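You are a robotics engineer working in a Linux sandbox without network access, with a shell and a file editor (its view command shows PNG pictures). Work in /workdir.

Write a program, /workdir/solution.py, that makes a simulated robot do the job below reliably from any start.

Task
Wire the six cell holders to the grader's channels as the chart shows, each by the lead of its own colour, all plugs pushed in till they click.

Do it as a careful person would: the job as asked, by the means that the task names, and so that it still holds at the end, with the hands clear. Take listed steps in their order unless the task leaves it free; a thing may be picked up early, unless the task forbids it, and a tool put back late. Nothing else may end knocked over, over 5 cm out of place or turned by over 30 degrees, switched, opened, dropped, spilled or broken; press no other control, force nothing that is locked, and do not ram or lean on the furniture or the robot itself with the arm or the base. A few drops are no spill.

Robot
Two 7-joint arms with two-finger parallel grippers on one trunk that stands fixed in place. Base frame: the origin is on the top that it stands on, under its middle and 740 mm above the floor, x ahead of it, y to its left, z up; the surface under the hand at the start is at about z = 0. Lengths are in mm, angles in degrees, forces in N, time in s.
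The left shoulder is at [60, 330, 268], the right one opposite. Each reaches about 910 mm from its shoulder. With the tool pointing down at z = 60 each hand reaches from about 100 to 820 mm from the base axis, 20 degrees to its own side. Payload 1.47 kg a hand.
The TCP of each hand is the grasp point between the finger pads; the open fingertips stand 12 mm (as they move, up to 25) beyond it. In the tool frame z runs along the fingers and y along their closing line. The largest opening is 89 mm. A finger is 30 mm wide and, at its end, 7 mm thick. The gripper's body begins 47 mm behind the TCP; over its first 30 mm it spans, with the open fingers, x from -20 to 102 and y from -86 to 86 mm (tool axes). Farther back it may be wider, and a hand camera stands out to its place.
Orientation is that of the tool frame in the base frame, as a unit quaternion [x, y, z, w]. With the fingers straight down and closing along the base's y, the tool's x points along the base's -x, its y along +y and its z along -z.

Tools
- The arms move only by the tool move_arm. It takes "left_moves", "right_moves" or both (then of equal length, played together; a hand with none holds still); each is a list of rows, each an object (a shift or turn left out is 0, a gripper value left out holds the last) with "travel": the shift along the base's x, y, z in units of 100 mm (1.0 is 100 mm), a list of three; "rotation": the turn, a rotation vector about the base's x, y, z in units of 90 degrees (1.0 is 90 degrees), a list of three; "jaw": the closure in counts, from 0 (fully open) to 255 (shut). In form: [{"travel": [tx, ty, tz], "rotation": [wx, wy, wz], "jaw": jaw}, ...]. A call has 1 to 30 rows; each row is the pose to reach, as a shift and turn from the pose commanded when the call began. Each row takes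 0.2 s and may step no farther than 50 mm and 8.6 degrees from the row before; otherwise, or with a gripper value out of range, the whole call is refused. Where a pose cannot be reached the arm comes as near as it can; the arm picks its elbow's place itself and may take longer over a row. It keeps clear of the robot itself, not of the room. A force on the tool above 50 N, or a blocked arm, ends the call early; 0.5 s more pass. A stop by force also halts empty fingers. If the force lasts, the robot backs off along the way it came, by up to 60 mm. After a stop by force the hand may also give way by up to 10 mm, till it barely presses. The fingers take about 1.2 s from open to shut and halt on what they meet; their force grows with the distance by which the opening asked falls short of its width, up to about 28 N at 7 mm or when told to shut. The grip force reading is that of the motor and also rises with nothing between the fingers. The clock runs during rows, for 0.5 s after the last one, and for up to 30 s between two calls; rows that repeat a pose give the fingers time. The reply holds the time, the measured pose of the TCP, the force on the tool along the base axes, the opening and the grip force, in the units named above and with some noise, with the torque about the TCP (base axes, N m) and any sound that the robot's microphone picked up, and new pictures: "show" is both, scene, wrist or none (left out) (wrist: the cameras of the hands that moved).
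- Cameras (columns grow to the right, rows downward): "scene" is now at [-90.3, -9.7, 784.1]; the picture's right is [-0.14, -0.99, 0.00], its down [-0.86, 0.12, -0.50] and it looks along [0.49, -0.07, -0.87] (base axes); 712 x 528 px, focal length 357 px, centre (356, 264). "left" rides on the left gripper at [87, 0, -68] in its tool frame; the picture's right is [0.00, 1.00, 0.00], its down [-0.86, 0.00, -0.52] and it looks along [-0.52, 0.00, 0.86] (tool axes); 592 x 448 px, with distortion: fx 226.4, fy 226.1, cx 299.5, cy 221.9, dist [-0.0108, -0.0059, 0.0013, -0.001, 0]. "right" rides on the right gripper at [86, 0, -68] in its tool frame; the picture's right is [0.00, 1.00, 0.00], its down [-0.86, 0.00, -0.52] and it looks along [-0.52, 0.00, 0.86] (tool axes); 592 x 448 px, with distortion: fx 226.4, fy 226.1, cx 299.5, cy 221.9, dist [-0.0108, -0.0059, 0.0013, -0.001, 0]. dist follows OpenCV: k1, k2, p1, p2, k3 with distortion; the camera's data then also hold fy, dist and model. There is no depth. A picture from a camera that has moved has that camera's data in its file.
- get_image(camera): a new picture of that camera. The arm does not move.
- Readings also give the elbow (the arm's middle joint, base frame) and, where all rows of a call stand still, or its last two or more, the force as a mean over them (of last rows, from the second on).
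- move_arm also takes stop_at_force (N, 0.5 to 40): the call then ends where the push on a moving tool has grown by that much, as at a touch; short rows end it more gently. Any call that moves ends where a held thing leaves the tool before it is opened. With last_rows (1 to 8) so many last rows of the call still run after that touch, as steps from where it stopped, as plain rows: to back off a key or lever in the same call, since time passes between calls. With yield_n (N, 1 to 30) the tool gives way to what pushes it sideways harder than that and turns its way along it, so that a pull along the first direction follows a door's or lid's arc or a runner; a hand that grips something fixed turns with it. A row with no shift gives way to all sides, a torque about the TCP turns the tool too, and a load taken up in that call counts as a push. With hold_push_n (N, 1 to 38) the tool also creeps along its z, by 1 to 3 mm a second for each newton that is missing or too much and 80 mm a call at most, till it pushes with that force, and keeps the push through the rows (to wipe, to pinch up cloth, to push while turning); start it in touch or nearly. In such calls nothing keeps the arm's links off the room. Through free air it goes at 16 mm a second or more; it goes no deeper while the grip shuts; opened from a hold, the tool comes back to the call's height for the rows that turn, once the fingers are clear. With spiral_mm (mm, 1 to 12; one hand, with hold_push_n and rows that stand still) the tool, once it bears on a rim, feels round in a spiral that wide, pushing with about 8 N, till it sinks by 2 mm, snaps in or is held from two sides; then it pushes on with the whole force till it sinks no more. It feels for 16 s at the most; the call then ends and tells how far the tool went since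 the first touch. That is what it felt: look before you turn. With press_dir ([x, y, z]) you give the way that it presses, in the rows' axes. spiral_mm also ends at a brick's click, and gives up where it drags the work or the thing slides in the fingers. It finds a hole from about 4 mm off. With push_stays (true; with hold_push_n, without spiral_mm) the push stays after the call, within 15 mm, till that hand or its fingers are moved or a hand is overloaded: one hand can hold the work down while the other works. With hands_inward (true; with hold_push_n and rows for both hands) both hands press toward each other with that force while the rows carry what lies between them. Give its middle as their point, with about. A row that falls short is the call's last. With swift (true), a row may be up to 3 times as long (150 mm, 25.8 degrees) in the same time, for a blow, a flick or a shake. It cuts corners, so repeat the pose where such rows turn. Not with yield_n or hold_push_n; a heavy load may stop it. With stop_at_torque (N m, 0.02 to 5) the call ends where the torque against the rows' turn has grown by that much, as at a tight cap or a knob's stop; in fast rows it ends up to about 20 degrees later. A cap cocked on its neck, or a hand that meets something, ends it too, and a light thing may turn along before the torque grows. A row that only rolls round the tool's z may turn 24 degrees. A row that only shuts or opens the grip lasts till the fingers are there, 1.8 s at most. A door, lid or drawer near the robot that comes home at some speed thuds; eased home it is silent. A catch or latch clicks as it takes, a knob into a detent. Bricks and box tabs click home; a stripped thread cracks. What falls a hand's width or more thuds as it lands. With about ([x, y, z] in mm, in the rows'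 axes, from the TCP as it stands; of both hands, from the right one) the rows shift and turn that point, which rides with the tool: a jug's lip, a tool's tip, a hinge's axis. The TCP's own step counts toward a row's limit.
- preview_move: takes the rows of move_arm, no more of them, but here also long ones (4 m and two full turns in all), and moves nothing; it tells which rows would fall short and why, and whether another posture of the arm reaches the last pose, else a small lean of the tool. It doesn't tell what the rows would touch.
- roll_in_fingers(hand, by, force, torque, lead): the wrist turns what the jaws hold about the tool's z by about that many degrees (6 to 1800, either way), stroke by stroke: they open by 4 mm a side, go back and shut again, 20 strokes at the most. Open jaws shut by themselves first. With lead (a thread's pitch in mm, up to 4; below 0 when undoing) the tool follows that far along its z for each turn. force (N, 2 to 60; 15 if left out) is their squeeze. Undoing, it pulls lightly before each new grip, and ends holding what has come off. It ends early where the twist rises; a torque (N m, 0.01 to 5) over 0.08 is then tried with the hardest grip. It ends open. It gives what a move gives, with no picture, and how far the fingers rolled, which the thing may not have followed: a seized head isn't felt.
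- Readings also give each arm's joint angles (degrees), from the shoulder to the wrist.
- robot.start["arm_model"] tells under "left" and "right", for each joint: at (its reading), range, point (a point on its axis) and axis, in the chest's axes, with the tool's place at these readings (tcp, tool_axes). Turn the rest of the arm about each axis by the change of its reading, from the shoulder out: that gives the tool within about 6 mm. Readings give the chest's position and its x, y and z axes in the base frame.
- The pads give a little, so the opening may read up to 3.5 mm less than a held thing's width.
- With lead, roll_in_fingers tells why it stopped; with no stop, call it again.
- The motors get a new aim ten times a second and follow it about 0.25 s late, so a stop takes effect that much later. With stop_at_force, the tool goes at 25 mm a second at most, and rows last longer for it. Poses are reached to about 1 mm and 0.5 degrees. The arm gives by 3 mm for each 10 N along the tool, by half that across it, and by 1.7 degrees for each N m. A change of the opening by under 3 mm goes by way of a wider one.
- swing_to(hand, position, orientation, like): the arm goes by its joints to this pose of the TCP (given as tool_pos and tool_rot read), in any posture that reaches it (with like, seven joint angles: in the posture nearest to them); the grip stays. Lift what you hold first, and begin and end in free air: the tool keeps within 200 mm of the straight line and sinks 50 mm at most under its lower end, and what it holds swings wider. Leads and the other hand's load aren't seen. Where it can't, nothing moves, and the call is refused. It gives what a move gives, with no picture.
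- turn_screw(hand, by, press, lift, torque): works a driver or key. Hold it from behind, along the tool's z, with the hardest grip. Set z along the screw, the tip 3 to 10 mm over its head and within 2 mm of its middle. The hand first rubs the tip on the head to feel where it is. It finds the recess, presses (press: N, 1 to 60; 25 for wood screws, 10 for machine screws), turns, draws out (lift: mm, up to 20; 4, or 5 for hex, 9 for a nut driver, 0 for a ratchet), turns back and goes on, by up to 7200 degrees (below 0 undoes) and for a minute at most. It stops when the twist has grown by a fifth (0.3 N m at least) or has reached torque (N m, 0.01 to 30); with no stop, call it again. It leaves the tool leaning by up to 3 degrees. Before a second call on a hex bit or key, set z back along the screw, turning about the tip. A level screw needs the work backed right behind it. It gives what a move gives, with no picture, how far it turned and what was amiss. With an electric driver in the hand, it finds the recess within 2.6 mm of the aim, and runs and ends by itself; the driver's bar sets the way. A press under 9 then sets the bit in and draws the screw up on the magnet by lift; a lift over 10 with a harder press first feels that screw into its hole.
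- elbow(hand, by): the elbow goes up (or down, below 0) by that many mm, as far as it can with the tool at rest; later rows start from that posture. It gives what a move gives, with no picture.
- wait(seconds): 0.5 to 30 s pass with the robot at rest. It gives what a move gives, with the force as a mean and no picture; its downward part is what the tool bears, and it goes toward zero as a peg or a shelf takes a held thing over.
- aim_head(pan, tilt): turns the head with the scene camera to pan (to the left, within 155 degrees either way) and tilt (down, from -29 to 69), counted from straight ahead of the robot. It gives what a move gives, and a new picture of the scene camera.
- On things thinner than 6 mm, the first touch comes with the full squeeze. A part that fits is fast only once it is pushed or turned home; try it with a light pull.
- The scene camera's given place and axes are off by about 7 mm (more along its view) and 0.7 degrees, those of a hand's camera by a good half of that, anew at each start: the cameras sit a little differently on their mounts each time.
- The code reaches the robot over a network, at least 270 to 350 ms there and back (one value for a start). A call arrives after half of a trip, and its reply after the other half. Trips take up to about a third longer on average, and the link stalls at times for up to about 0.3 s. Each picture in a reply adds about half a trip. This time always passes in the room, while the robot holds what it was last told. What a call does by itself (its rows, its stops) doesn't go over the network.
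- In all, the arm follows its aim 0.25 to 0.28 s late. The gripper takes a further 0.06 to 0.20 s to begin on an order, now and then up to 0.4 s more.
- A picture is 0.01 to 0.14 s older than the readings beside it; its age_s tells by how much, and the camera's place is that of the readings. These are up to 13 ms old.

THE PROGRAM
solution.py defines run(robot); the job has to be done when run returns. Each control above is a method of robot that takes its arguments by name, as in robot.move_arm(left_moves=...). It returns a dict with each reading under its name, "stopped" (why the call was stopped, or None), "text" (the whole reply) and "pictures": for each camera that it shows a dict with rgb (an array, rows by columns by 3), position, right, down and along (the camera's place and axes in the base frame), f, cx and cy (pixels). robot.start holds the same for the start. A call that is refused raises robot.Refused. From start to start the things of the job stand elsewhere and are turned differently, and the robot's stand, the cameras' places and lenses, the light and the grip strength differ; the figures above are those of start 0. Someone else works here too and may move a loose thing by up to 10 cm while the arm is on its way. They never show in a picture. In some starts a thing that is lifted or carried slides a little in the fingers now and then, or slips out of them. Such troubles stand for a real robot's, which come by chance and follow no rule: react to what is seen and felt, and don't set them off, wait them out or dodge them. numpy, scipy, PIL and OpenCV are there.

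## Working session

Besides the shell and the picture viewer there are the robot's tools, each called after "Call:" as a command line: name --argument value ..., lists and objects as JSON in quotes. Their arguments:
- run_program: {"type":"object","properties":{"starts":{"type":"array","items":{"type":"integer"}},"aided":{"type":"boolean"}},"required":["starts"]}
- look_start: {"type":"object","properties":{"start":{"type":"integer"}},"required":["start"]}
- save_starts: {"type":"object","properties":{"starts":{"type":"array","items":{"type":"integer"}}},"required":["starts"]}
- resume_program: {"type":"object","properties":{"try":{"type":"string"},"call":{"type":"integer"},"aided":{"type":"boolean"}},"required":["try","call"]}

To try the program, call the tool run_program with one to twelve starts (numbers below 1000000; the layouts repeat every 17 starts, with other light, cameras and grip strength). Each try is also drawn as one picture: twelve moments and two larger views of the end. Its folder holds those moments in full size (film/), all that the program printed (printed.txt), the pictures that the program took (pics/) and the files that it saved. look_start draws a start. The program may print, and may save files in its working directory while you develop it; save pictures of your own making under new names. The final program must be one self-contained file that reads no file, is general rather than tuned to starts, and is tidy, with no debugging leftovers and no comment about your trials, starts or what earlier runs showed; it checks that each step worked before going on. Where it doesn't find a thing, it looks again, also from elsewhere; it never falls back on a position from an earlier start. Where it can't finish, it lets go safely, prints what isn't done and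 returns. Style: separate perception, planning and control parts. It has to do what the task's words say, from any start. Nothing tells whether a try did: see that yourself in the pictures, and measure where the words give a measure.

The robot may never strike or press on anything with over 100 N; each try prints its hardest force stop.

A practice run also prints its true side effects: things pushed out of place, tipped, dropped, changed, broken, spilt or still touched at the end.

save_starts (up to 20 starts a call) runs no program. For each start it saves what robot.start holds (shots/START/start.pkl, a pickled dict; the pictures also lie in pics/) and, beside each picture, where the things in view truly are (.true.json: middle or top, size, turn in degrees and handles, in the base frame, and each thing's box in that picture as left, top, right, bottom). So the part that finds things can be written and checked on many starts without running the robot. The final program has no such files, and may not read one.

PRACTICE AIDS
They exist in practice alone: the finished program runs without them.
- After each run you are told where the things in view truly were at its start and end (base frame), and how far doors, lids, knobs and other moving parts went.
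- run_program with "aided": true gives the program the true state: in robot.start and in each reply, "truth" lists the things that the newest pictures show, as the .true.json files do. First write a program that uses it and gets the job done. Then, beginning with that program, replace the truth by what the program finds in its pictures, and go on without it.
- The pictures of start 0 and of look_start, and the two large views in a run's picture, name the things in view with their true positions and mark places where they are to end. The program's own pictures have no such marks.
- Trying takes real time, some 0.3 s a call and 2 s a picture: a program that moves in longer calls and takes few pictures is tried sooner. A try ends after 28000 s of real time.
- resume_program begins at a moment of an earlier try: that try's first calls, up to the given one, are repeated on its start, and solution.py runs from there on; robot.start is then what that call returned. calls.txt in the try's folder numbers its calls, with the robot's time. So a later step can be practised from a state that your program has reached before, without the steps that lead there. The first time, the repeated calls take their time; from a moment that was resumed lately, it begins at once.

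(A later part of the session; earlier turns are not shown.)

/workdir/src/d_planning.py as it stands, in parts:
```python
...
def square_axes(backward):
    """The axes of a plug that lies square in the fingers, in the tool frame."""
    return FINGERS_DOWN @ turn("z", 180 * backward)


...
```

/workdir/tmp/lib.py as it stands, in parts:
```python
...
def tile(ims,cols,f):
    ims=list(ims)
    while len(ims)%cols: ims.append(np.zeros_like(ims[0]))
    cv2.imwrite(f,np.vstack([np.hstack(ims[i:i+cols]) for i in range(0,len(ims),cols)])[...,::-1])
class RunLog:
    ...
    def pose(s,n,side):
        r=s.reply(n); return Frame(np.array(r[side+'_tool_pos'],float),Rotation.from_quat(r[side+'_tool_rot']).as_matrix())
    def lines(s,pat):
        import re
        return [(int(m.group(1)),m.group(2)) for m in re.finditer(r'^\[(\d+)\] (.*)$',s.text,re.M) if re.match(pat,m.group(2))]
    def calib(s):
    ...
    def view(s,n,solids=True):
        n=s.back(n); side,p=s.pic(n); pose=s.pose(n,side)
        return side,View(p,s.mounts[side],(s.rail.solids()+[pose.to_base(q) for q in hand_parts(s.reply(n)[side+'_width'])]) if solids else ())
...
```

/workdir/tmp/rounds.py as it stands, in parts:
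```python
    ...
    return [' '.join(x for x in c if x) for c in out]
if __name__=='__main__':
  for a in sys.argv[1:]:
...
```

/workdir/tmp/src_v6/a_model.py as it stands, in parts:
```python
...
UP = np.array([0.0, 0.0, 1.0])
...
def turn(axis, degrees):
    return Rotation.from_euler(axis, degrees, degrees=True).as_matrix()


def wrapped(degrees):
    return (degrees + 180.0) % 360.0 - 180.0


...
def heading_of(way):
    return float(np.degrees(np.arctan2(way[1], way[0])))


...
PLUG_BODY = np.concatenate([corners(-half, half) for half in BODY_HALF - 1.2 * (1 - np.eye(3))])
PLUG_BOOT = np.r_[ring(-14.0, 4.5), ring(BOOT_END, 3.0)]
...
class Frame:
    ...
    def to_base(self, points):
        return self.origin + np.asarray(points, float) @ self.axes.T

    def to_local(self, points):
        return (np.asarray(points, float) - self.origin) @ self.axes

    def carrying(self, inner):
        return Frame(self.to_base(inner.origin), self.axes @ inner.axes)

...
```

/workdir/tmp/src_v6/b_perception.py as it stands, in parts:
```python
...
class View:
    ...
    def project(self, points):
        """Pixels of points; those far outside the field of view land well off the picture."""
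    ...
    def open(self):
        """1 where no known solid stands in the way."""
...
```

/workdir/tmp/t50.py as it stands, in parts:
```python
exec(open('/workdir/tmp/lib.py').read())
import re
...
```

View /workdir/tmp/o.png

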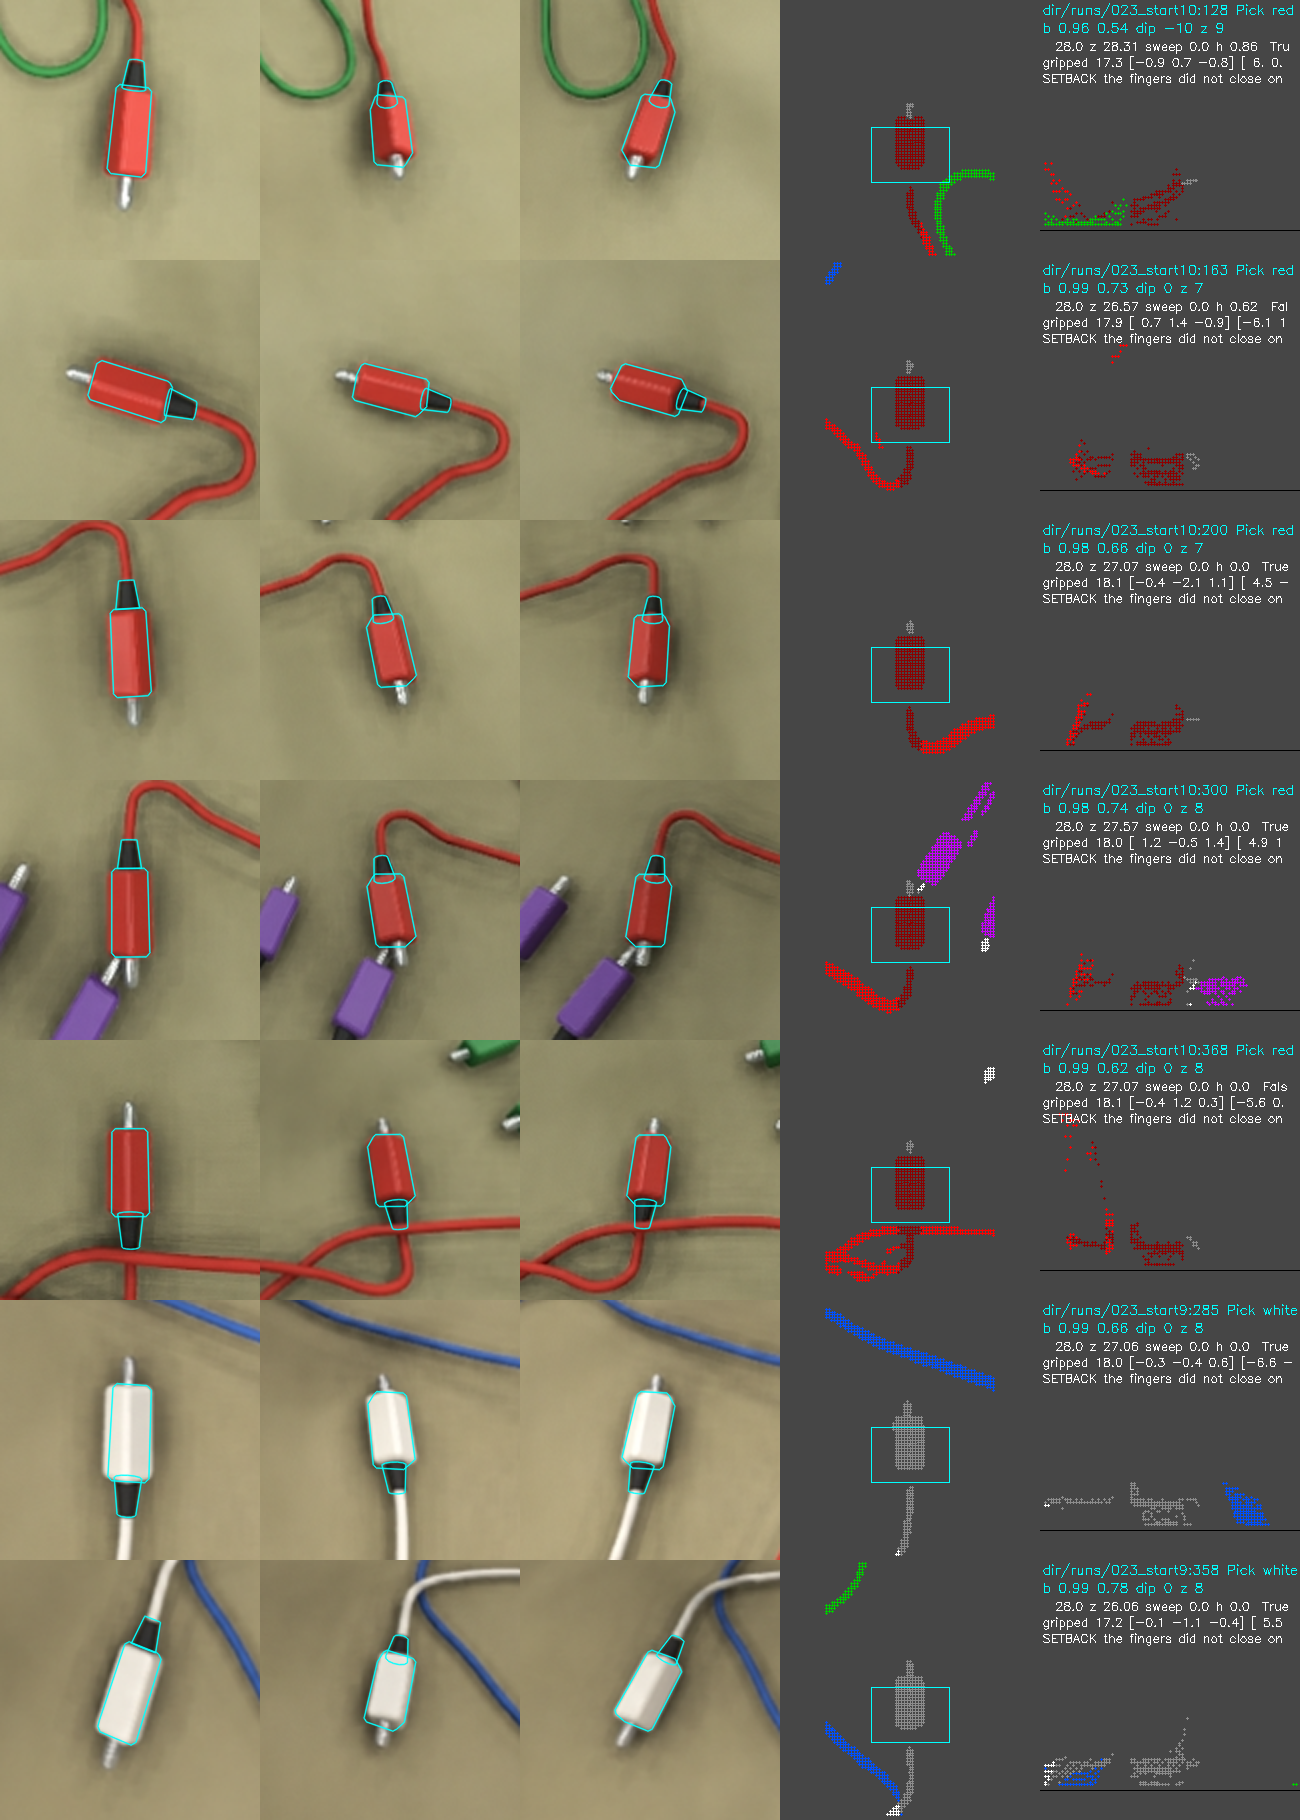

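```bash
cd /workdir; cat src/c_plugs.py
```

```text
# ---- plugs ---------------------------------------------------------------------------

# Edges that cross a held plug's picture: a point of each in the plug's frame, and the way along
# the plug in which the picture gets brighter there.
HELD_EDGES_FROM_BEHIND = ((14.7, 4.2, 6.0, 1), (14.7, 0.7, 6.0, 1), (-12.8, 1.0, 4.4, 1),
                          (-22.5, 0.7, 1.9, -1), (-11.7, 4.8, -6.0, -1))
HELD_EDGES_FROM_AHEAD = ((-13.0, 4.8, 6.0, -1), (-12.8, 0.7, 6.0, 1), (-23.0, 0.7, 2.9, -1),
                         (13.3, 4.5, -6.0, 1))


@dataclass
class Part:
    """A part of a lead."""

    colour: str
    frame: Frame

    def is_same(self, other, tolerance):
        return (other.colour == self.colour
                and np.linalg.norm((other.frame.origin - self.frame.origin)[:2]) < tolerance)


@dataclass
class Plug(Part):
    """A plug as it was seen; body and boot tell how clearly those parts show (-1 to 1)."""

    body: float = 1.0
    boot: float = 1.0

    @property
    def clear(self):
        return self.body > 0.3 and self.boot > -0.35 and self.body + 0.6 * self.boot > 0.5


class PlugMatcher:
    """Compares a piece of a picture with how a plug of one colour would look there."""

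    WEIGHTS = np.float32([1, 1, 2, 1])  # of the top, the sides, the boot and the tail

    def __init__(self, view, colour, middle, shifts):
        self.view, self.scale = view, view.pixels_per_mm(middle)
        centre = view.project(middle)
        around = view.project(middle + corners((-34, -34, -20), (34, 34, 30)))
        half = np.minimum(np.abs(around - centre).max(0), 50 * self.scale).clip(2, 120)
        self.corner, self.size = np.floor(centre - half).astype(int), np.ceil(2 * half).astype(int) + 2
        offsets = np.clip(view.project(middle + shifts) - centre, -100, 100)
        self.margin = int(np.abs(offsets).max()) + 2
        self.offsets = np.float32(offsets + self.margin)
        own, dark = self._cut(view.colours[colour]), self._cut(view.dark)
        other = self._cut(view.any_colour) - own
        gains = [2 * own + other - 1, own - 0.4 * (1 - own - other - dark), 2 * dark + other - 1, own]
        self.open = self._cut(view.open)[..., None]
        self.gains = np.dstack(gains) * self.open

    def _cut(self, image):
        shift = np.float32(np.c_[np.eye(2), self.margin - self.corner])
        return cv2.warpAffine(image, shift, tuple(map(int, self.size + 2 * self.margin)))

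    def _silhouette(self, points):
        pixels = (np.clip(self.view.project(points) - self.corner, -999, 999) + 0.5) * 4 - 0.5
        mask = np.zeros(self.size[::-1] * 4, np.uint8)
        cv2.fillConvexPoly(mask, cv2.convexHull((pixels * 16).round().astype(np.int32)), 255, shift=4)
        return cv2.resize(mask, tuple(map(int, self.size)), interpolation=cv2.INTER_AREA) / np.float32(255)

    def parts(self, frame):
        """The pixels that each part of a plug at this frame would fill."""
        top, body, boot, tail = (self._silhouette(frame.to_base(part))
                                 for part in (PLUG_TOP, PLUG_BODY, PLUG_BOOT, PLUG_TAIL))
        if frame.to_local(self.view.frame.origin)[0] > -BODY_HALF[0]:
            boot = boot * (1 - body)
        else:
            top, body = top * (1 - boot), body * (1 - boot)
        return np.dstack([top, np.maximum(body - top, 0), boot, tail * (1 - np.maximum(body, boot))])

    def scores(self, frame):
        """For each shift of a plug from this frame, the area that it explains in square mm."""
        scores = cv2.matchTemplate(self.gains, self.parts(frame) * self.WEIGHTS, cv2.TM_CCORR)
        return cv2.remap(scores, self.offsets, None, cv2.INTER_CUBIC) / self.scale ** 2

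    def clearness(self, frame):
        """The summed gain and the area of each part; what is hidden counts a little."""
        parts, inner = self.parts(frame), np.s_[self.margin:-self.margin]
        return [(image[inner, inner] * parts).sum((0, 1)) for image in (self.gains, 0.3 + 0.7 * self.open)]


def fit_plug(views, colour, place, bench_z, reach):
    """The plug that best explains the views, within reach of a place.

    It is taken to lie flat on the bench unless several views tell otherwise.
    """
    stereo = len(views) > 1
    frame, lift = level_frame(place, 0), 0.0
    for step, twists, tips, lifts in ((1.25, range(0, 360, 15), range(0, 61, 20), np.arange(0, 36, 2.0)),
                                      (0.35, range(-12, 13, 3), (-15, -10, 0, 10, 15), np.arange(-3, 3.1, 0.5))):
        across = np.arange(-round(reach / step), round(reach / step) + 1) * step
        shifts = np.array([[[x, y, z] for x in across for y in across]
                           for z in (lifts if stereo else [0.0])])
        trials = [dipped_frame(np.r_[frame.origin[:2], bench_z + resting_height(dip) + lift], heading, dip)
                  for heading in frame.heading + np.array(twists)
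                  for dip in frame.dip + np.array(tips if stereo else [0])]
        middle = np.mean([trial.origin for trial in trials], 0)
        matchers = [PlugMatcher(view, colour, middle, shifts) for view in views]
        raised = lift + shifts[..., 2]
        fits = []
        for trial in trials:
            scores = (np.mean([matcher.scores(trial) for matcher in matchers], 0)
                      - 1.0 * abs(trial.dip) - np.maximum(3 * raised, -30 * raised))
            shift = shifts.reshape(-1, 3)[scores.argmax()]
            fits.append((scores.max(), Frame(trial.origin + shift, trial.axes), lift + shift[2]))
        _, frame, lift = max(fits, key=lambda fit: fit[0])
        reach = 3.0
    gains, areas = np.sum([matcher.clearness(frame) for matcher in matchers], 0)
    return Plug(colour, frame, float(gains[0] / (areas[0] + 1)), float(gains[2] / (areas[2] + 1)))


def find_plugs(view, rail, colours):
    """The loose plugs of these colours that show clearly in front of the rail."""
    step, far = 1.5, rail.frame.origin[0] + 5
    grid = plane_grid([far, 600, rail.bench_z + 10], [0, -1, 0], [-1, 0, 0], (1250, far - 60), step)
    plugs = []
    for colour in colours:
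        filled = view.sample(view.colours[colour] * view.open, grid)
        small = cv2.dilate(cv2.blur(filled, (41, 41)), np.ones((31, 31))) < 0.5
        fullness = cv2.GaussianBlur(filled, (0, 0), 4.0 / step) * small
        for _ in range(7):
            cell = np.unravel_index(fullness.argmax(), fullness.shape)
            if fullness[cell] < 0.48:
                break
            plug = fit_plug([view], colour, grid[cell], rail.bench_z, 12)
            fullness[np.linalg.norm(grid - grid[cell], axis=2) < 10] = 0
            if plug.clear:
                local = np.abs(plug.frame.to_local(grid))
                fullness[(local[..., 0] < 22) & (local[..., 1] < 10)] = 0
                plugs.append(plug)
    return best_pairs(plugs)


def best_pairs(plugs):
    """At most the two clearest plugs of each colour, and only one at a place."""
    kept = []
    for plug in sorted(plugs, key=lambda plug: -plug.body - 0.3 * plug.boot):
        offsets = [np.abs(other.frame.to_local(plug.frame.origin)[:2]) for other in kept]
        if sum(other.colour == plug.colour for other in kept) < 2 and not any(
                np.all(offset < ((24, 9) if other.colour == plug.colour else (12, 6)))
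                for other, offset in zip(kept, offsets)):
            kept.append(plug)
    return kept


def find_held_plug(view, expected):
    """By how much the plug between the fingers has risen and tipped nose down there, or None.

    The fingers shade the plug, so it is found by its edges and not by its colour.
    """
    from_behind = expected.to_local(view.frame.origin)[0] < 0
    edges = np.array(HELD_EDGES_FROM_BEHIND if from_behind else HELD_EDGES_FROM_AHEAD)
    probes = np.array([[[[x + step * bright, y * flank, z] for step in (0.9, -0.9)]
                        for flank in (1, -1)] for x, y, z, bright in edges])
    rises, tips = np.arange(-10, 8.1, 0.25), np.arange(-45, 45.1, 1.0)
    tipped = np.array([probes @ turn("y", tip).T for tip in tips])
    points = expected.to_base(tipped[:, None] + np.outer(rises, UP)[:, None, None, None])
    shades = view.sample(view.rgb.astype(np.float32), points)
    contrast = (shades[..., 0, :] - shades[..., 1, :]).mean(-2).max(-1).clip(0)
    score = np.sqrt(contrast + 6).sum(-1) - 0.2 * np.abs(rises) - 0.06 * np.abs(tips)[:, None]
    tip, rise = np.unravel_index(score.argmax(), score.shape)
    log("edges", contrast[tip, rise].round())
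    if np.sort(contrast[tip, rise])[-3] < 15:
        return None
    return rises[rise], tips[tip]


def socket_gap(view, rail, index, colour):
    """How far the plug in a socket stands out from its home, or None if none shows there.

    It is told by the two ends of the black boot, seen from straight above.
    """
    home = rail.seated_plug(index)
    gaps, sways = np.arange(-3, 10.1, 0.25), np.arange(-4, 4.1, 0.5)
    shifts = np.array([[[-gap, sway, 0] for sway in sways] for gap in gaps])[:, :, None]

    def shade(image, x, z):
        points = np.array([[x, y, z] for y in (-0.8, 0, 0.8)])
        return view.sample(image, home.to_base(shifts + points)).mean(2)

    score = sum(np.sqrt((shade(view.brightness, x + way, z) - shade(view.brightness, x - way, z)).clip(0))
                for x, z, way in ((-BODY_HALF[0], 5.0, 1.3), (BOOT_END, 2.0, -1.3)))
    best = np.unravel_index(score.argmax(), score.shape)
    body = np.mean([shade(view.colours[colour], x, 6.5)[best] for x in range(-10, 11, 2)])
    boot = np.mean([shade(view.dark, x, 4.0)[best] for x in (-21, -19, -17)])
    log("gap", int(index), gaps[best[0]], sways[best[1]], body, boot, score.max())
    return gaps[best[0]] if min(body, boot) > 0.5 else None


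# ---- cables --------------------------------------------------------------------------

TRACE_STEP = 4.0
CLOUD_STEP = 1.5
NO_CABLES = np.zeros((0, 3))


@dataclass
class Spot(Part):
    """A piece of cable; its x points along the cable to the plug, which is so far away."""

    along: float
    clutter: float


def seen_at(view, points, height):
    """Where points appear to be if they are taken to lie at this height."""
    rays = points - view.frame.origin
    return view.frame.origin + rays * (height - view.frame.origin[2]) / rays[..., 2:]


def trace_cable(view, colour, plug_frame, bench_z, length):
    """Points along a plug's cable from its boot on, a step apart, taken to lie on the bench."""
    own = view.colours[colour] * view.open
    gain = own + 0.3 * np.maximum(view.any_colour - own, 1 - view.open) - 0.35
    boot, start = seen_at(view, plug_frame.to_base([[BOOT_END + 4, 0, 0], [BOOT_END, 0, 0]]),
                          bench_z + CABLE_RADIUS)
    paths, headings = start[None, None], np.arctan2(*(start - boot)[1::-1])[None]
    scores = peaks = np.zeros(1)
    bends = np.radians([0, 5, -5, 12, -12, 24, -24])
    best = (0.0, paths[0])
    for _ in range(int(length / TRACE_STEP)):
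        parents = np.repeat(np.arange(len(paths)), len(bends))
        headings = np.add.outer(headings, bends).ravel()
        steps = TRACE_STEP * np.c_[np.cos(headings), np.sin(headings), 0 * headings]
        ends = paths[parents, -1] + steps
        scores = (np.add.outer(scores, -1.2 * bends ** 2).ravel()
                  + view.sample(gain, [ends, ends - steps / 2]).mean(0))
        peaks = np.maximum(peaks[parents], scores)
        order = np.argsort(-scores)
        order = order[scores[order] > peaks[order] - 2.0]
        if not len(order):
            break
        cells = np.c_[ends[:, :2] / 1.5, headings / 0.15].round()[order]
        kept = order[np.sort(np.unique(cells, axis=0, return_index=True)[1])[:250]]
        paths = np.concatenate([paths[parents[kept]], ends[kept, None]], 1)
        headings, scores, peaks = headings[kept], scores[kept], peaks[kept]
        if scores[0] > best[0]:
            best = (scores[0], paths[0])
    return best[1]


def trace_anywhere(view, rail, colour):
    """Some plain stretches of a lead's cable on the bench."""
    step, far = 2.0, rail.frame.origin[0] - 20
    grid = plane_grid([far, 600, rail.bench_z + CABLE_RADIUS], [0, -1, 0], [-1, 0, 0], (1200, far - 40), step)
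    filled = view.sample(view.colours[colour] * view.open, grid)
    thin = cv2.GaussianBlur(filled, (0, 0), 1.0) - 1.5 * cv2.GaussianBlur(filled, (0, 0), 5.0)
    traces = []
    while thin.max() > 0.2 and len(traces) < 4:
        seed = grid[np.unravel_index(thin.argmax(), thin.shape)]
        ahead, behind = max(
            ([trace_cable(view, colour, level_frame(seed - BOOT_END * direction(way), way), rail.bench_z, 160)
              for way in (heading, heading + 180)] for heading in range(0, 180, 30)),
            key=lambda halves: sum(map(len, halves)))
        traces.append(np.r_[ahead[:0:-1], behind])
        thin[np.linalg.norm(grid - seed, axis=2) < 100] = 0
    return traces


def other_colours(view, *colours):
    return np.max([view.colours[name] for name in COLOURS if name not in colours], 0) * view.open


def share_filled(view, image, frame, along, sideways, height=0.0):
    """For each distance along a frame, the share of the points across it that the image fills."""
    points = np.array([[[x, y, height] for y in sideways] for x in along])
    return (view.sample(image, frame.to_base(points)) > 0.5).mean(1)


def clutter_at(view, colour, frame):
    """How much else lies where fingers would come down astride a cable; a crossing is about 1."""
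    astride, beside = range(-19, 20), np.r_[-19:-6, 7:20]
    own = view.colours[colour]
    return sum(share_filled(view, image, frame, range(-20, 21), sideways).sum() / 3.5
               for image, sideways in ((view.any_colour - own, astride), (own, beside),
                                       (1 - view.open, astride)))


def crossings(view, plug):
    """About how many other cables lie where fingers would come down astride a plug."""
    others = other_colours(view, plug.colour)
    return share_filled(view, others, plug.frame, range(-22, 12), range(-18, 19), -3.0).sum() / 3.5


def cable_spots(view, colour, trace):
    """The pieces of a traced cable that show plainly."""
    for i in range(9, len(trace) - 3, 2):
        frame = level_frame(trace[i], heading_of(trace[i - 3] - trace[i + 3]))
        if share_filled(view, view.colours[colour], frame, range(-8, 9), [0]).mean() > 0.5:
            yield Spot(colour, frame, i * TRACE_STEP - BOOT_END, clutter_at(view, colour, frame))


def find_cables(views, around, bench_z):
    """For each colour, the points about a level frame that all views show in that colour.

    They lie a grid step apart across the width of each cable, at the height of its middle.
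    """
    heights = bench_z + CABLE_RADIUS + np.r_[0:16, 16:55:2]
    level = around.to_base(plane_grid([75, 45, 0], [0, -1, 0], [-1, 0, 0], (90, 135), CLOUD_STEP))
    grid = level * [1, 1, 0] + np.outer(heights, UP)[:, None, None]
    fills, seen = [], []
    for view in views:
        maps = cv2.GaussianBlur(np.dstack([*view.colours.values(), view.open]), (0, 0), 1.0)
        samples = view.sample(maps, grid)
        seen.append(samples[..., -1:] > 0.9)
        fills.append(np.where(seen[-1], samples[..., :-1], 0.8))
    agreement = np.prod(fills, 0) * (np.min(fills, 0) > 0.45) * (np.sum(seen, 0) > 1)
    peaks = (agreement > 0) & (agreement == maximum_filter1d(agreement, 7, axis=0))
    peaks[1:] &= ~peaks[:-1]
    return {name: grid[peaks[..., i]] for i, name in enumerate(COLOURS)}


def cable_length(weights):
    """The length of cable that points of a cloud stand for, each by its weight."""
    return np.sum(weights) * CLOUD_STEP ** 2 / (2.5 * CABLE_RADIUS)


def about_plug(cables, plug):
    """The points that belong neither to a plug nor to its tail, nor to its bright pin."""
    points = []
    for name, own in cables.items():
        x, y, _ = plug.frame.to_local(own).T
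        width = np.where(np.abs(x) < 19, 10.0, 6.0) if name == plug.colour else 0.0
        pin = (name == "white") & (x > 11) & (x < 29) & (np.abs(y) < 4.5)
        points.append(own[(np.abs(y) >= width) & ~pin])
    return np.concatenate(points)


def cable_pieces(cables, spot):
    """The straight pieces of a spot's cable near it, each with the points that are not its own."""
    own = cables[spot.colour]
    others = np.concatenate([points for name, points in cables.items() if name != spot.colour])
    for point in own[np.linalg.norm((own - spot.frame.origin)[:, :2], axis=1) < 35][::4]:
        near = own[np.linalg.norm(own - point, axis=1) < 12]
        if len(near) > 20:
            spreads, ways = np.linalg.eigh(np.cov(near[:, :2].T))
            way = ways[:, 1] * np.copysign(1, ways[:, 1] @ spot.frame.axes[:2, 0])
            frame = level_frame(near.mean(0), heading_of(way))
            if spreads[0] < 3.5 and spreads[1] > 30:
                along = spot.along - spot.frame.to_local(frame.origin)[0]
                yield (Spot(spot.colour, frame, along, 0.0),
                       np.r_[others, own[np.abs(frame.to_local(own)[:, 1]) > 5]])


def crowding(view, frames, tail, but=None):
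    """For plugs at these frames, the share of the room that they, their tails and the fingers
    need which is taken up. What is out of sight counts a little."""
    zone = plane_grid([45, 33, -4], [0, -1, 0], [-1, 0, 0], (66, 45 + tail), 3.0).reshape(-1, 3)
    taken = cv2.blur(other_colours(view, but) - 0.06 * view.open, (3, 3))
    return 0.06 + view.sample(taken, [frame.to_base(zone) for frame in frames]).mean(1)
```

```bash
cd /workdir; grep -n "held" runs/023_start*/log.txt | awk -F'[(,)]' '{t=$3+0; if (t>20||t<-20||$0~/None/) print}' | cut -c1-120; cat > tmp/held.py <<'E'
exec(open('/workdir/tmp/lib.py').read())
import re
def held_cases(d):
    L=RunLog(d); L.calib(); out=[]
    for n,t in L.lines('held'):
        m=re.match(r'held (\S+) (None|\(.*?\)) \[(.*?)\]',t)
        if not m: continue
        o=np.array(m.group(3).split(),float); side,v=L.view(n,False); pose=L.pose(n,side)
        back=abs(wrapped(heading_of(-pose.axes[:,0])-L.rail.frame.heading))>90
        exp=pose.carrying(Frame(o,square_axes(back)))
        task=[t for k,t in L.lines('task') if k<n][-1]
        nxt=[t for k,t in L.lines('pushed|sits|task|SETBACK') if k>=n][:1]
        out.append(dict(run=d,n=n,w=float(m.group(1)),seen=eval(m.group(2)),view=v,exp=exp,colour=task.split()[2],next=nxt[0] if nxt else '',L=L))
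    return out
def held_im(c,fit=None,S=300):
    v,exp=c['view'],c['exp']; ctr=v.project(exp.origin); W=150; sc=S/W
    im=cv2.resize(cv2.getRectSubPix(v.rgb,(W,W),tuple(ctr)),(S,S),interpolation=cv2.INTER_CUBIC)
    if fit:
        fr=exp.carrying(Frame(fit[0]*UP,turn('y',fit[1])))
        for part in (PLUG_BODY,PLUG_BOOT):
            px=(v.project(fr.to_base(part))-ctr+W/2)*sc-.5
            cv2.polylines(im,[cv2.convexHull((px*16).astype(np.int32))],True,(0,255,255),1,cv2.LINE_AA,4)
    im=im[::-1,::-1].copy()
    cv2.putText(im,'%s:%d w%.1f %s'%(c['run'][-7:],c['n'],c['w'],fit),(2,14),0,0.42,(255,255,0),1)
    return im
if __name__=='__main__':
    ims=[]
    for d in sorted(glob.glob('runs/%s_start*'%sys.argv[1])):
        for c in held_cases(d):
            if c['seen'] is None or abs(c['seen'][1])>20: ims.append(held_im(c,c['seen']))
    tile(ims,5,'tmp/o.png')
E
python tmp/held.py 023
```

```text
runs/023_start10/log.txt:11:[33] held 13.5 (8.0, -44.0) [-7.3  0.  19.6]
runs/023_start10/log.txt:53:[116] held 13.4 (-1.0, 41.0) [ 5.   0.  18.4]
runs/023_start10/log.txt:325:[664] held 13.2 (-0.5, 38.0) [ 5.7 -0.  20.2]
runs/023_start15/log.txt:75:[152] held 12.8 (2.25, 41.0) [ 6.5  0.  22.9]
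runs/023_start15/log.txt:87:[172] held 13.2 (-0.5, 38.0) [ 6.5 -0.  19.6]
runs/023_start15/log.txt:99:[193] held 13.1 (-0.5, 38.0) [ 6.2 -0.  20.3]
runs/023_start15/log.txt:111:[212] held 13.1 (-1.75, 37.0) [ 6.3  0.  19.3]
runs/023_start15/log.txt:122:[230] held 13.1 (-2.25, 37.0) [ 6.7  0.  19.6]
runs/023_start2/log.txt:142:[299] held 13.0 (8.0, -45.0) [-7.6  0.  20.4]
runs/023_start2/log.txt:154:[326] held 12.9 (6.75, -28.0) [-7.8  0.  19.2]
runs/023_start2/log.txt:175:[361] held 12.9 (6.75, -25.0) [-7.1  0.  18.6]
runs/023_start4/log.txt:11:[32] held 13.2 None [ 6.5  0.  19.5]
runs/023_start6/log.txt:106:[222] held 13.2 (-0.75, 39.0) [ 6.7  0.  22.2]
runs/023_start6/log.txt:160:[305] held 13.2 (-10.0, -30.0) [-6.  -0.  22.9]
runs/023_start6/log.txt:254:[454] held 13.4 (0.0, -25.0) [-6.7  0.  22.5]
runs/023_start7/log.txt:133:[286] held 13.2 None [ 6.3  0.  22.8]
runs/023_start9/log.txt:42:[96] held 12.7 (-0.5, 39.0) [ 6.4  0.  20.2]
```

View /workdir/tmp/o.png

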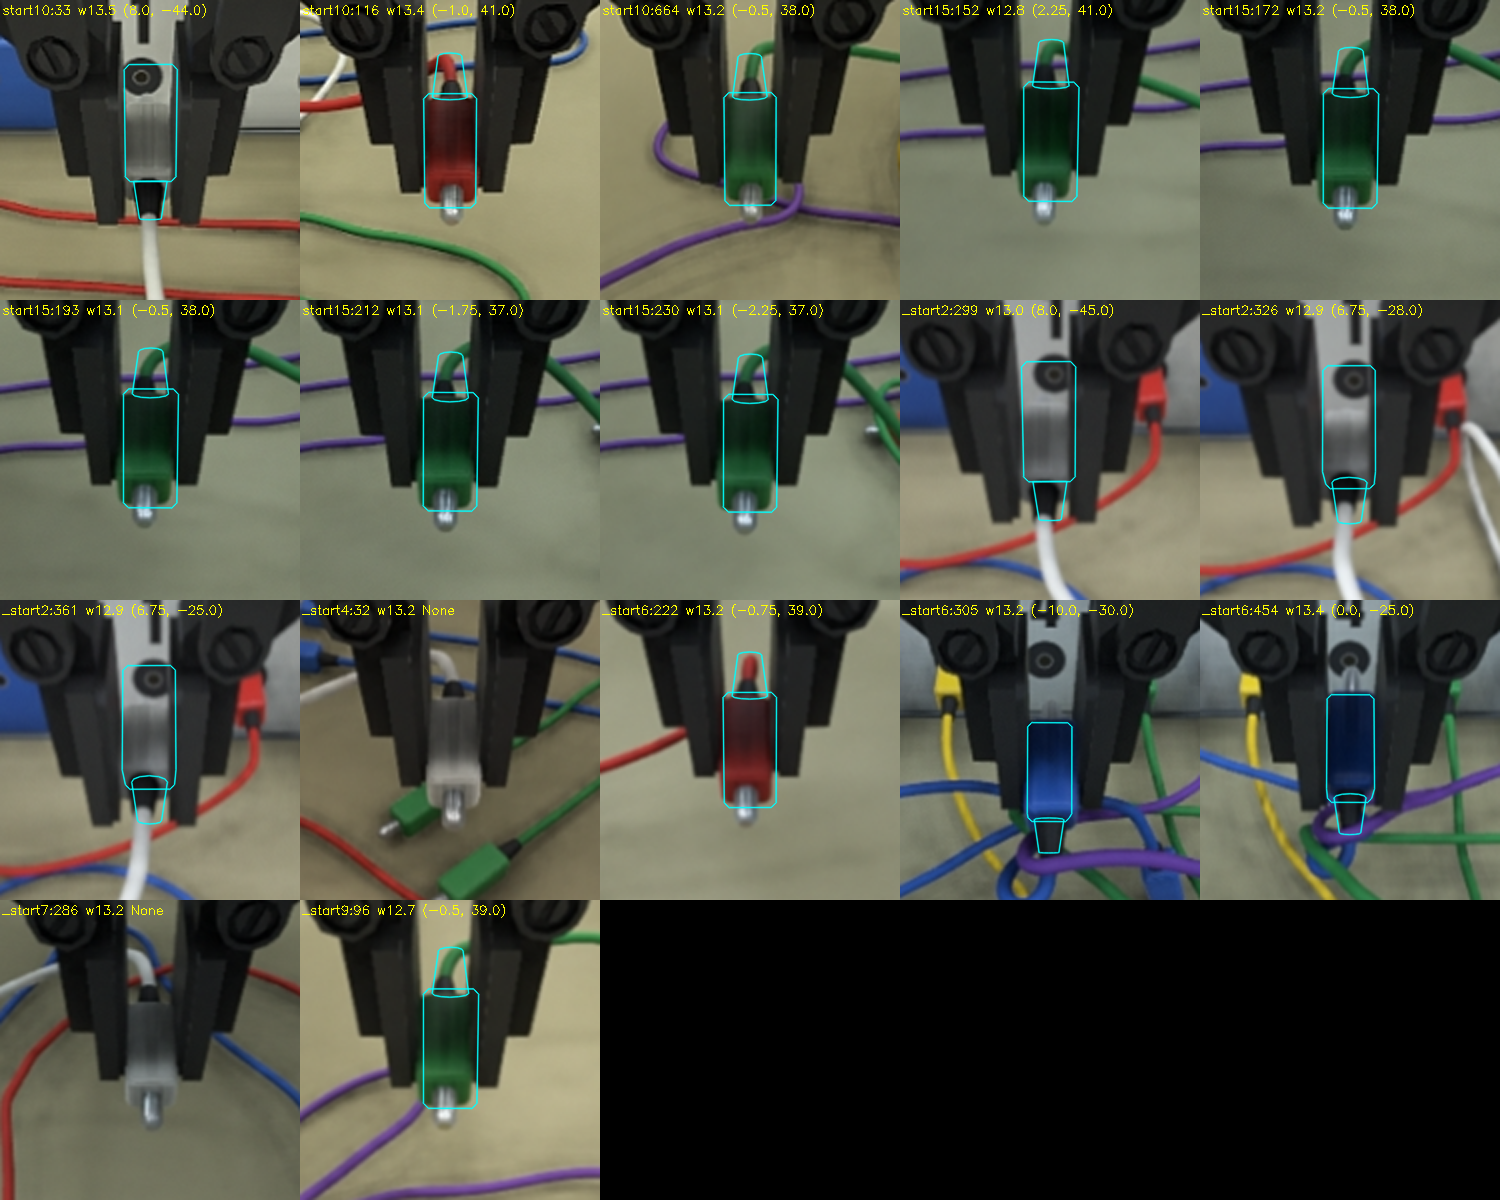

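```bash
cd /workdir; cat > tmp/t51.py <<'E'
exec(open('/workdir/tmp/held.py').read().split("if __name__")[0])
cs=[]
for d in sorted(glob.glob('runs/023_start*')): cs+=held_cases(d)
rows=[]
for c in cs:
    behind=c['exp'].to_local(c['view'].frame.origin)[0]<0
    m=re.match(r'pushed \[(.*?)\] (\[.*\]) (\S+)',c['next'])
    c['behind']=behind
    if m and c['seen']:
        off=np.array(m.group(1).split(),float); r,t=c['seen']
        c['off']=off; c['pin']=r-24*np.sin(np.radians(t))
        rows.append((behind,c['run'][-7:],c['n'],c['colour'],c['w'],r,t,round(c['pin'],1),off,m.group(2)))
for r in sorted(rows,key=lambda r:(r[0],r[7])): print(*r)
pickle.dump([dict({k:v for k,v in c.items() if k not in('view','L','exp')},exp=(c['exp'].origin,c['exp'].axes),pic=c['L'].pic(c['n'])[1],mount=c['L'].mounts[c['L'].pic(c['n'])[0]]) for c in cs],open('tmp/held.pkl','wb'))
E
python tmp/t51.py
```

```text
False start14 273 yellow 13.3 -2.25 12.0 -7.2 [ 0.7  0.4 -2.8] ['snap']
False _start6 243 red 13.0 -1.0 12.0 -6.0 [-0.6  0.1 -0.1] ['snap']
False _start4 315 yellow 13.2 -1.25 9.0 -5.0 [ 1.4  0.  -0.2] ['snap']
False _start7 54 yellow 13.6 -4.0 1.0 -4.4 [0.8 0.6 0.5] ['snap']
False _start9 206 yellow 13.6 -3.5 2.0 -4.3 [1.7 0.1 0.5] ['snap']
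False _start6 530 blue 13.1 1.25 13.0 -4.1 [0.5 0.6 1.4] ['snap']
False start15 402 yellow 13.6 -4.0 0.0 -4.0 [ 1.1 -0.1  0.1] [', thud', 'snap']
False start16 182 yellow 13.7 -3.5 1.0 -3.9 [ 1.8 -0.3  0.8] ['snap']
False _start1 86 green 12.9 -0.5 8.0 -3.8 [ 0.1 -0.1  1.2] ['snap']
False start10 524 yellow 13.6 -2.5 3.0 -3.8 [ 1.8 -0.1 -0.1] ['snap']
False _start0 208 green 13.3 -0.75 7.0 -3.7 [-0.   0.5 -1.5] ['snap']
False _start4 274 purple 13.3 -2.0 2.0 -2.8 [-0.3 -0.1 -1.2] ['snap']
False _start6 179 purple 13.2 -2.0 2.0 -2.8 [ 0.4  0.8 -0.9] ['snap']
False _start2 254 red 13.3 -1.75 2.0 -2.6 [ 0.7 -0.8 -0.6] ['snap']
False start14 157 green 13.2 -0.75 4.0 -2.4 [ 0.2  0.5 -1.1] ['snap']
False start15 248 green 13.4 -0.75 3.0 -2.0 [-0.7  0.4 -1. ] ['snap']
False _start7 148 green 13.3 0.5 6.0 -2.0 [ 0.2  0.7 -0.5] ['snap']
False start14 324 purple 13.0 -1.0 2.0 -1.8 [ 0.3  0.4 -0.4] ['snap']
False _start2 232 green 13.0 2.75 10.0 -1.4 [-0.1 -0.5  0.7] ['snap']
False _start7 373 purple 13.0 -1.75 -1.0 -1.3 [ 0.6  0.6 -0.1] ['snap']
False start16 256 green 12.6 -1.5 -1.0 -1.1 [1.3 0.2 1. ] ['snap']
False start12 93 purple 13.1 -1.0 0.0 -1.0 [0.5 0.8 0.1] ['snap']
False _start6 98 yellow 13.2 -1.0 0.0 -1.0 [ 1.1 -0.1 -0.5] ['snap']
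False start16 53 red 14.0 -1.75 -2.0 -0.9 [2.1 0.8 3.2] ['snap']
False start12 334 yellow 13.3 -0.75 0.0 -0.8 [-0.1  0.7  0.2] ['snap']
False _start9 117 green 13.3 1.0 4.0 -0.7 [1.8 0.6 3.5] ['snap']
False _start0 295 purple 13.2 -0.5 0.0 -0.5 [-0.3  0.7 -0.3] ['snap']
False start12 183 green 13.4 -0.5 0.0 -0.5 [1.6 0.5 0.1] ['snap']
False _start1 127 red 13.2 0.0 1.0 -0.4 [ 0.4 -0.3  0.4] ['snap']
False start10 73 white 13.2 0.5 2.0 -0.3 [1.2 0.2 0.7] ['snap']
False _start1 247 yellow 13.9 -0.75 -2.0 0.1 [ 2.1 -1.   3.9] ['snap']
False start15 382 yellow 12.8 0.25 0.0 0.2 [0.7 0.9 1.4] [', thud', 'snap']
False start15 441 purple 12.9 -0.25 -1.0 0.2 [-0.1  1.2  0.6] [', thud', 'snap']
False _start4 72 green 12.9 1.25 2.0 0.4 [ 0.1  0.3 -0.2] ['snap']
False _start1 228 yellow 13.0 0.75 0.0 0.8 [ 0.3 -0.1  1.6] ['snap']
False start10 480 red 13.1 0.75 0.0 0.8 [2.4 0.1 1.9] ['snap']
False start12 139 red 13.4 0.75 0.0 0.8 [ 0.7 -0.2  2. ] ['snap']
False _start9 140 red 13.2 0.5 -1.0 0.9 [1.2 0.6 2.1] ['snap']
False _start9 401 white 13.1 0.5 -1.0 0.9 [1.  0.5 0.3] ['snap']
False _start0 92 red 13.1 1.0 0.0 1.0 [0.5 0.5 0.8] ['snap']
False _start1 295 purple 13.4 1.0 0.0 1.0 [0.3 0.2 1.4] ['snap']
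False start14 53 red 13.8 0.25 -2.0 1.1 [2.2 1.2 4. ] ['snap']
False start10 685 green 13.1 0.75 -1.0 1.2 [0.7 0.3 1.4] ['snap']
False _start9 54 purple 13.2 0.5 -2.0 1.3 [1.2 0.1 2. ] ['snap']
False _start1 274 purple 12.6 1.5 0.0 1.5 [ 0.9 -0.2  1.7] ['snap']
False start10 621 purple 13.2 1.5 0.0 1.5 [0.8 0.  1.4] ['snap']
False start16 136 purple 13.1 0.75 -2.0 1.6 [ 1.8 -0.   2.2] ['snap']
False _start4 221 purple 12.8 2.5 2.0 1.7 [ 0.9 -0.5  1. ] ['snap']
False _start2 84 yellow 13.2 2.0 0.0 2.0 [ 1.4 -0.7  2.4] ['snap']
False _start2 173 purple 13.1 2.25 -2.0 3.1 [ 1.6 -1.1  3.3] ['snap']
False _start6 138 green 13.1 3.25 0.0 3.2 [2.5 0.3 1.6] ['snap']
True start16 94 white 13.0 -4.5 11.0 -9.1 [ 1.5  0.1 -0.1] ['snap']
True _start7 305 white 13.2 -2.5 13.0 -7.9 [ 0.5  0.2 -0.2] ['snap']
True start14 93 white 13.0 -3.5 9.0 -7.3 [1.9 0.8 1.6] ['snap']
True start16 75 white 13.0 -4.5 6.0 -7.0 [ 1.9 -0.1  1.3] ['snap']
True _start2 445 white 12.8 -3.5 8.0 -6.8 [-0.2 -1.2 -3.4] ['snap']
True _start4 133 white 13.4 -1.5 8.0 -4.8 [-0.2 -0.3 -0.6] ['snap']
True _start0 135 yellow 13.8 -3.25 1.0 -3.7 [ 0.2 -0.4  0.8] ['snap']
True _start2 415 blue 13.2 -1.25 5.0 -3.3 [ 1.6 -0.1 -0.8] ['snap']
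True _start9 161 red 13.1 -3.25 0.0 -3.2 [ 0.9  0.8 -0.5] ['snap']
True _start2 277 red 13.7 -3.0 0.0 -3.0 [0.4 0.2 0.4] ['snap']
True start15 48 white 13.2 -2.5 1.0 -2.9 [ 1.4  0.6 -0.9] ['snap']
True start15 560 red 12.9 -2.5 1.0 -2.9 [ 0.2 -0.2 -0.6] [', thud', 'snap']
True _start2 567 white 13.1 -2.75 0.0 -2.8 [ 1.9 -0.7 -1.2] ['snap']
True start10 94 red 13.4 -3.0 -1.0 -2.6 [ 2.1  0.4 -0.3] ['snap']
True start10 642 green 13.2 -3.0 -1.0 -2.6 [ 2.   0.1 -1.4] ['snap']
True start16 204 green 13.3 -2.5 0.0 -2.5 [ 1.7  0.5 -1.4] ['snap']
True _start6 75 yellow 13.2 -2.0 1.0 -2.4 [ 0.4 -0.2 -1. ] ['snap']
True _start6 118 green 13.3 -1.0 3.0 -2.3 [ 0.8  0.5 -1.1] ['snap']
True start10 705 blue 13.2 -3.0 -2.0 -2.2 [ 2.1  0.4 -0.6] ['snap']
True start12 116 red 13.2 -2.25 0.0 -2.2 [ 0.8  0.8 -0.4] ['snap']
True start14 201 blue 13.1 -1.75 1.0 -2.2 [ 1.2  1.2 -1. ] ['snap']
True start15 31 white 13.2 -2.25 0.0 -2.2 [ 1.2  0.3 -0.7] ['snap']
True start15 477 blue 13.2 -2.25 0.0 -2.2 [ 1.6  0.7 -0.3] [', thud', 'snap']
True start16 296 blue 13.0 -2.5 -1.0 -2.1 [2.1 0.9 1.2] ['snap']
True _start6 32 white 13.3 -2.5 -1.0 -2.1 [ 1.2  0.5 -1.3] ['snap']
True start10 548 purple 13.3 -2.0 0.0 -2.0 [ 3.4 -0.2  0.1] ['snap']
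True start16 276 blue 13.0 -2.0 0.0 -2.0 [ 0.7  0.6 -0.8] ['snap']
True _start4 390 red 12.8 -0.75 3.0 -2.0 [-0.2  0.2 -0.3] ['snap']
True _start9 183 yellow 12.9 -2.0 0.0 -2.0 [1.2 0.1 0.1] ['snap']
True _start9 232 blue 12.9 -2.0 0.0 -2.0 [1.  0.9 0.1] ['snap']
True _start0 50 white 12.8 -1.5 1.0 -1.9 [ 1.5  0.1 -0.9] ['snap']
True _start2 106 purple 13.0 -1.5 1.0 -1.9 [ 0.7 -1.1 -0.6] ['snap']
True _start4 454 blue 13.3 -1.5 1.0 -1.9 [1.  0.5 0.2] ['snap']
True start15 281 red 13.0 -1.75 0.0 -1.8 [1.3 1.  0.5] ['snap']
True start16 32 red 13.2 -1.0 2.0 -1.8 [ 0.3  0.8 -0.7] ['snap']
True _start2 32 yellow 13.2 -1.75 0.0 -1.8 [ 1.2 -1.6 -0.9] ['snap']
True _start2 393 blue 13.4 -2.25 -1.0 -1.8 [ 1.6 -0.5 -0.9] ['snap']
True _start4 93 white 13.1 -0.5 3.0 -1.8 [ 0.5 -0.1 -0.7] ['snap']
True _start7 327 white 13.1 -1.0 2.0 -1.8 [ 0.8  0.4 -0.3] ['snap']
True _start9 33 purple 13.1 -1.75 0.0 -1.8 [ 0.5 -0.1 -0.3] ['snap']
True _start1 167 blue 13.1 -2.0 -1.0 -1.6 [ 1.4  0.2 -0.1] ['snap']
True start14 32 red 13.1 -2.0 -1.0 -1.6 [1.4 1.2 0.2] ['snap']
True start12 52 white 13.2 -1.5 0.0 -1.5 [0.3 0.5 0.2] ['snap']
True start12 161 green 13.1 -1.5 0.0 -1.5 [ 1.   0.9 -0.2] ['snap']
True start12 234 blue 13.3 -1.5 0.0 -1.5 [ 0.8  0.6 -0.1] ['snap']
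True start12 252 blue 13.2 -1.5 0.0 -1.5 [ 0.9  0.  -0.4] ['snap']
True start14 115 green 13.5 -1.5 0.0 -1.5 [ 0.8  0.9 -0.2] ['snap']
True start14 179 blue 13.3 -1.5 0.0 -1.5 [0.7 0.5 0.1] ['snap']
True _start9 76 green 13.0 -1.5 0.0 -1.5 [0.6 0.6 0.4] ['snap']
True _start6 53 white 12.8 -2.25 -2.0 -1.4 [ 0.3  0.4 -0.2] ['snap']
True _start7 265 red 13.3 -1.0 1.0 -1.4 [ 0.6 -0.4 -0.6] ['snap']
True _start9 253 blue 13.4 -1.0 1.0 -1.4 [ 1.1 -0.1 -0.7] ['snap']
True start10 502 yellow 13.2 -1.75 -1.0 -1.3 [ 1.3 -0.1 -0.3] ['snap']
True _start0 250 blue 13.2 -0.75 1.0 -1.2 [ 0.3  0.5 -0.2] ['snap']
True _start1 107 red 13.0 -0.75 1.0 -1.2 [ 0.2  0.  -0. ] ['snap']
True _start1 188 white 12.9 -1.25 0.0 -1.2 [ 0.4 -0.3  0. ] ['snap']
True start10 263 red 12.7 -2.0 -2.0 -1.2 [1.4 0.6 0.3] ['snap']
True start12 71 purple 13.1 -1.25 0.0 -1.2 [ 0.1 -0.4 -0.1] ['snap']
True start14 75 white 13.1 -1.25 0.0 -1.2 [ 0.6  0.5 -0.1] ['snap']
True start14 251 yellow 12.6 -1.25 0.0 -1.2 [ 0.4  0.5 -0.3] ['snap']
True _start4 297 yellow 12.6 -1.25 0.0 -1.2 [ 1.  -1.3  0.1] ['snap']
True _start6 159 purple 13.3 -0.75 1.0 -1.2 [-0.1  0.2 -0.1] ['snap']
True _start6 510 blue 12.9 -0.75 1.0 -1.2 [-0.2  0.6  0.2] ['snap']
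True _start7 189 blue 12.9 -0.75 1.0 -1.2 [0.6 0.6 0.5] ['snap']
True start14 137 green 12.8 -0.25 2.0 -1.1 [ 0.2  0.8 -0.5] ['snap']
True start15 66 green 13.3 -2.75 -4.0 -1.1 [ 1.9  0.4 -0.1] ['snap']
True start15 460 blue 13.7 -2.75 -4.0 -1.1 [ 2.6  0.7 -0.4] [', thud', 'snap']
True _start1 30 green 13.0 -1.0 0.0 -1.0 [ 0.2 -0.3  0.3] ['snap']
True _start1 149 blue 13.1 -1.0 0.0 -1.0 [ 0.2  0.  -0.2] ['snap']
True start10 393 red 12.7 -1.0 0.0 -1.0 [ 0.2 -0.1  0.2] ['snap']
True start16 114 purple 12.9 -1.0 0.0 -1.0 [ 1.  -0.7 -0.1] ['snap']
True start16 159 yellow 13.2 -1.0 0.0 -1.0 [ 0.2  0.4 -0.3] ['snap']
True _start4 51 green 12.7 -1.0 0.0 -1.0 [ 0.4 -0.3  0.1] ['snap']
True _start7 32 yellow 13.2 -1.0 0.0 -1.0 [ 0.1 -0.3  0.2] ['snap']
True _start0 272 purple 12.9 -0.5 1.0 -0.9 [-0.4 -0.5  0.2] ['snap']
True _start4 190 purple 12.6 -0.5 1.0 -0.9 [ 0.3 -1.  -0. ] ['snap']
True _start7 169 blue 13.4 -1.75 -2.0 -0.9 [1.1 0.4 0. ] ['snap']
True _start0 33 white 13.2 -0.75 0.0 -0.8 [0.4 0.2 0.6] ['snap']
True start15 422 purple 13.1 -0.75 0.0 -0.8 [ 0.6 -0.5 -0.5] [', thud', 'snap']
True start15 603 red 12.7 -1.25 -1.0 -0.8 [ 0.8 -0.1 -0.5] [', thud', 'snap']
True _start2 193 green 13.3 -0.75 0.0 -0.8 [ 0.3 -0.9  0.2] ['snap']
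True _start7 74 green 13.3 -0.75 0.0 -0.8 [-0.  -0.1  0.4] ['snap']
True _start0 114 yellow 13.1 -0.25 1.0 -0.7 [-0.1 -0.2 -0.1] ['snap']
True start12 31 white 13.3 -2.75 -5.0 -0.7 [1.7 0.1 0.6] ['snap']
True _start4 412 red 13.5 -0.25 1.0 -0.7 [-0.3 -0.2  0.2] ['snap']
True _start0 229 blue 13.5 -0.5 0.0 -0.5 [-0.3  0.5  0.2] ['snap']
True start14 302 purple 12.8 -0.5 0.0 -0.5 [-0.4  0.1  0.1] ['snap']
True _start7 247 red 12.7 -1.75 -3.0 -0.5 [ 1.   0.2 -0. ] ['snap']
True _start0 155 green 13.1 0.0 1.0 -0.4 [0.  0.2 0.3] ['snap']
True start12 315 yellow 13.1 -1.25 -2.0 -0.4 [-0.3  0.5  0.7] ['snap']
True _start7 353 purple 12.8 -0.75 -1.0 -0.3 [ 0.  -0.4  0.5] ['snap']
True _start4 361 red 13.2 0.25 1.0 -0.2 [-0.6 -1.   0.7] ['snap']
True _start6 200 red 13.3 -0.25 0.0 -0.2 [-0.4  0.5  1.1] ['snap']
True _start0 71 red 13.0 -0.5 -2.0 0.3 [0.3 0.6 3.5] ['snap']
True _start4 435 blue 13.6 0.75 1.0 0.3 [-0.6 -0.6  1. ] ['snap']
True _start9 347 white 13.0 0.75 1.0 0.3 [ 1.4  0.5 -2. ] ['snap']
True _start1 209 white 13.2 1.0 -6.0 3.5 [ 0.6 -1.2  5.1] ['snap']
True start10 52 white 12.8 3.5 -1.0 3.9 [ 0.8  0.2 -1.4] ['snap']
```

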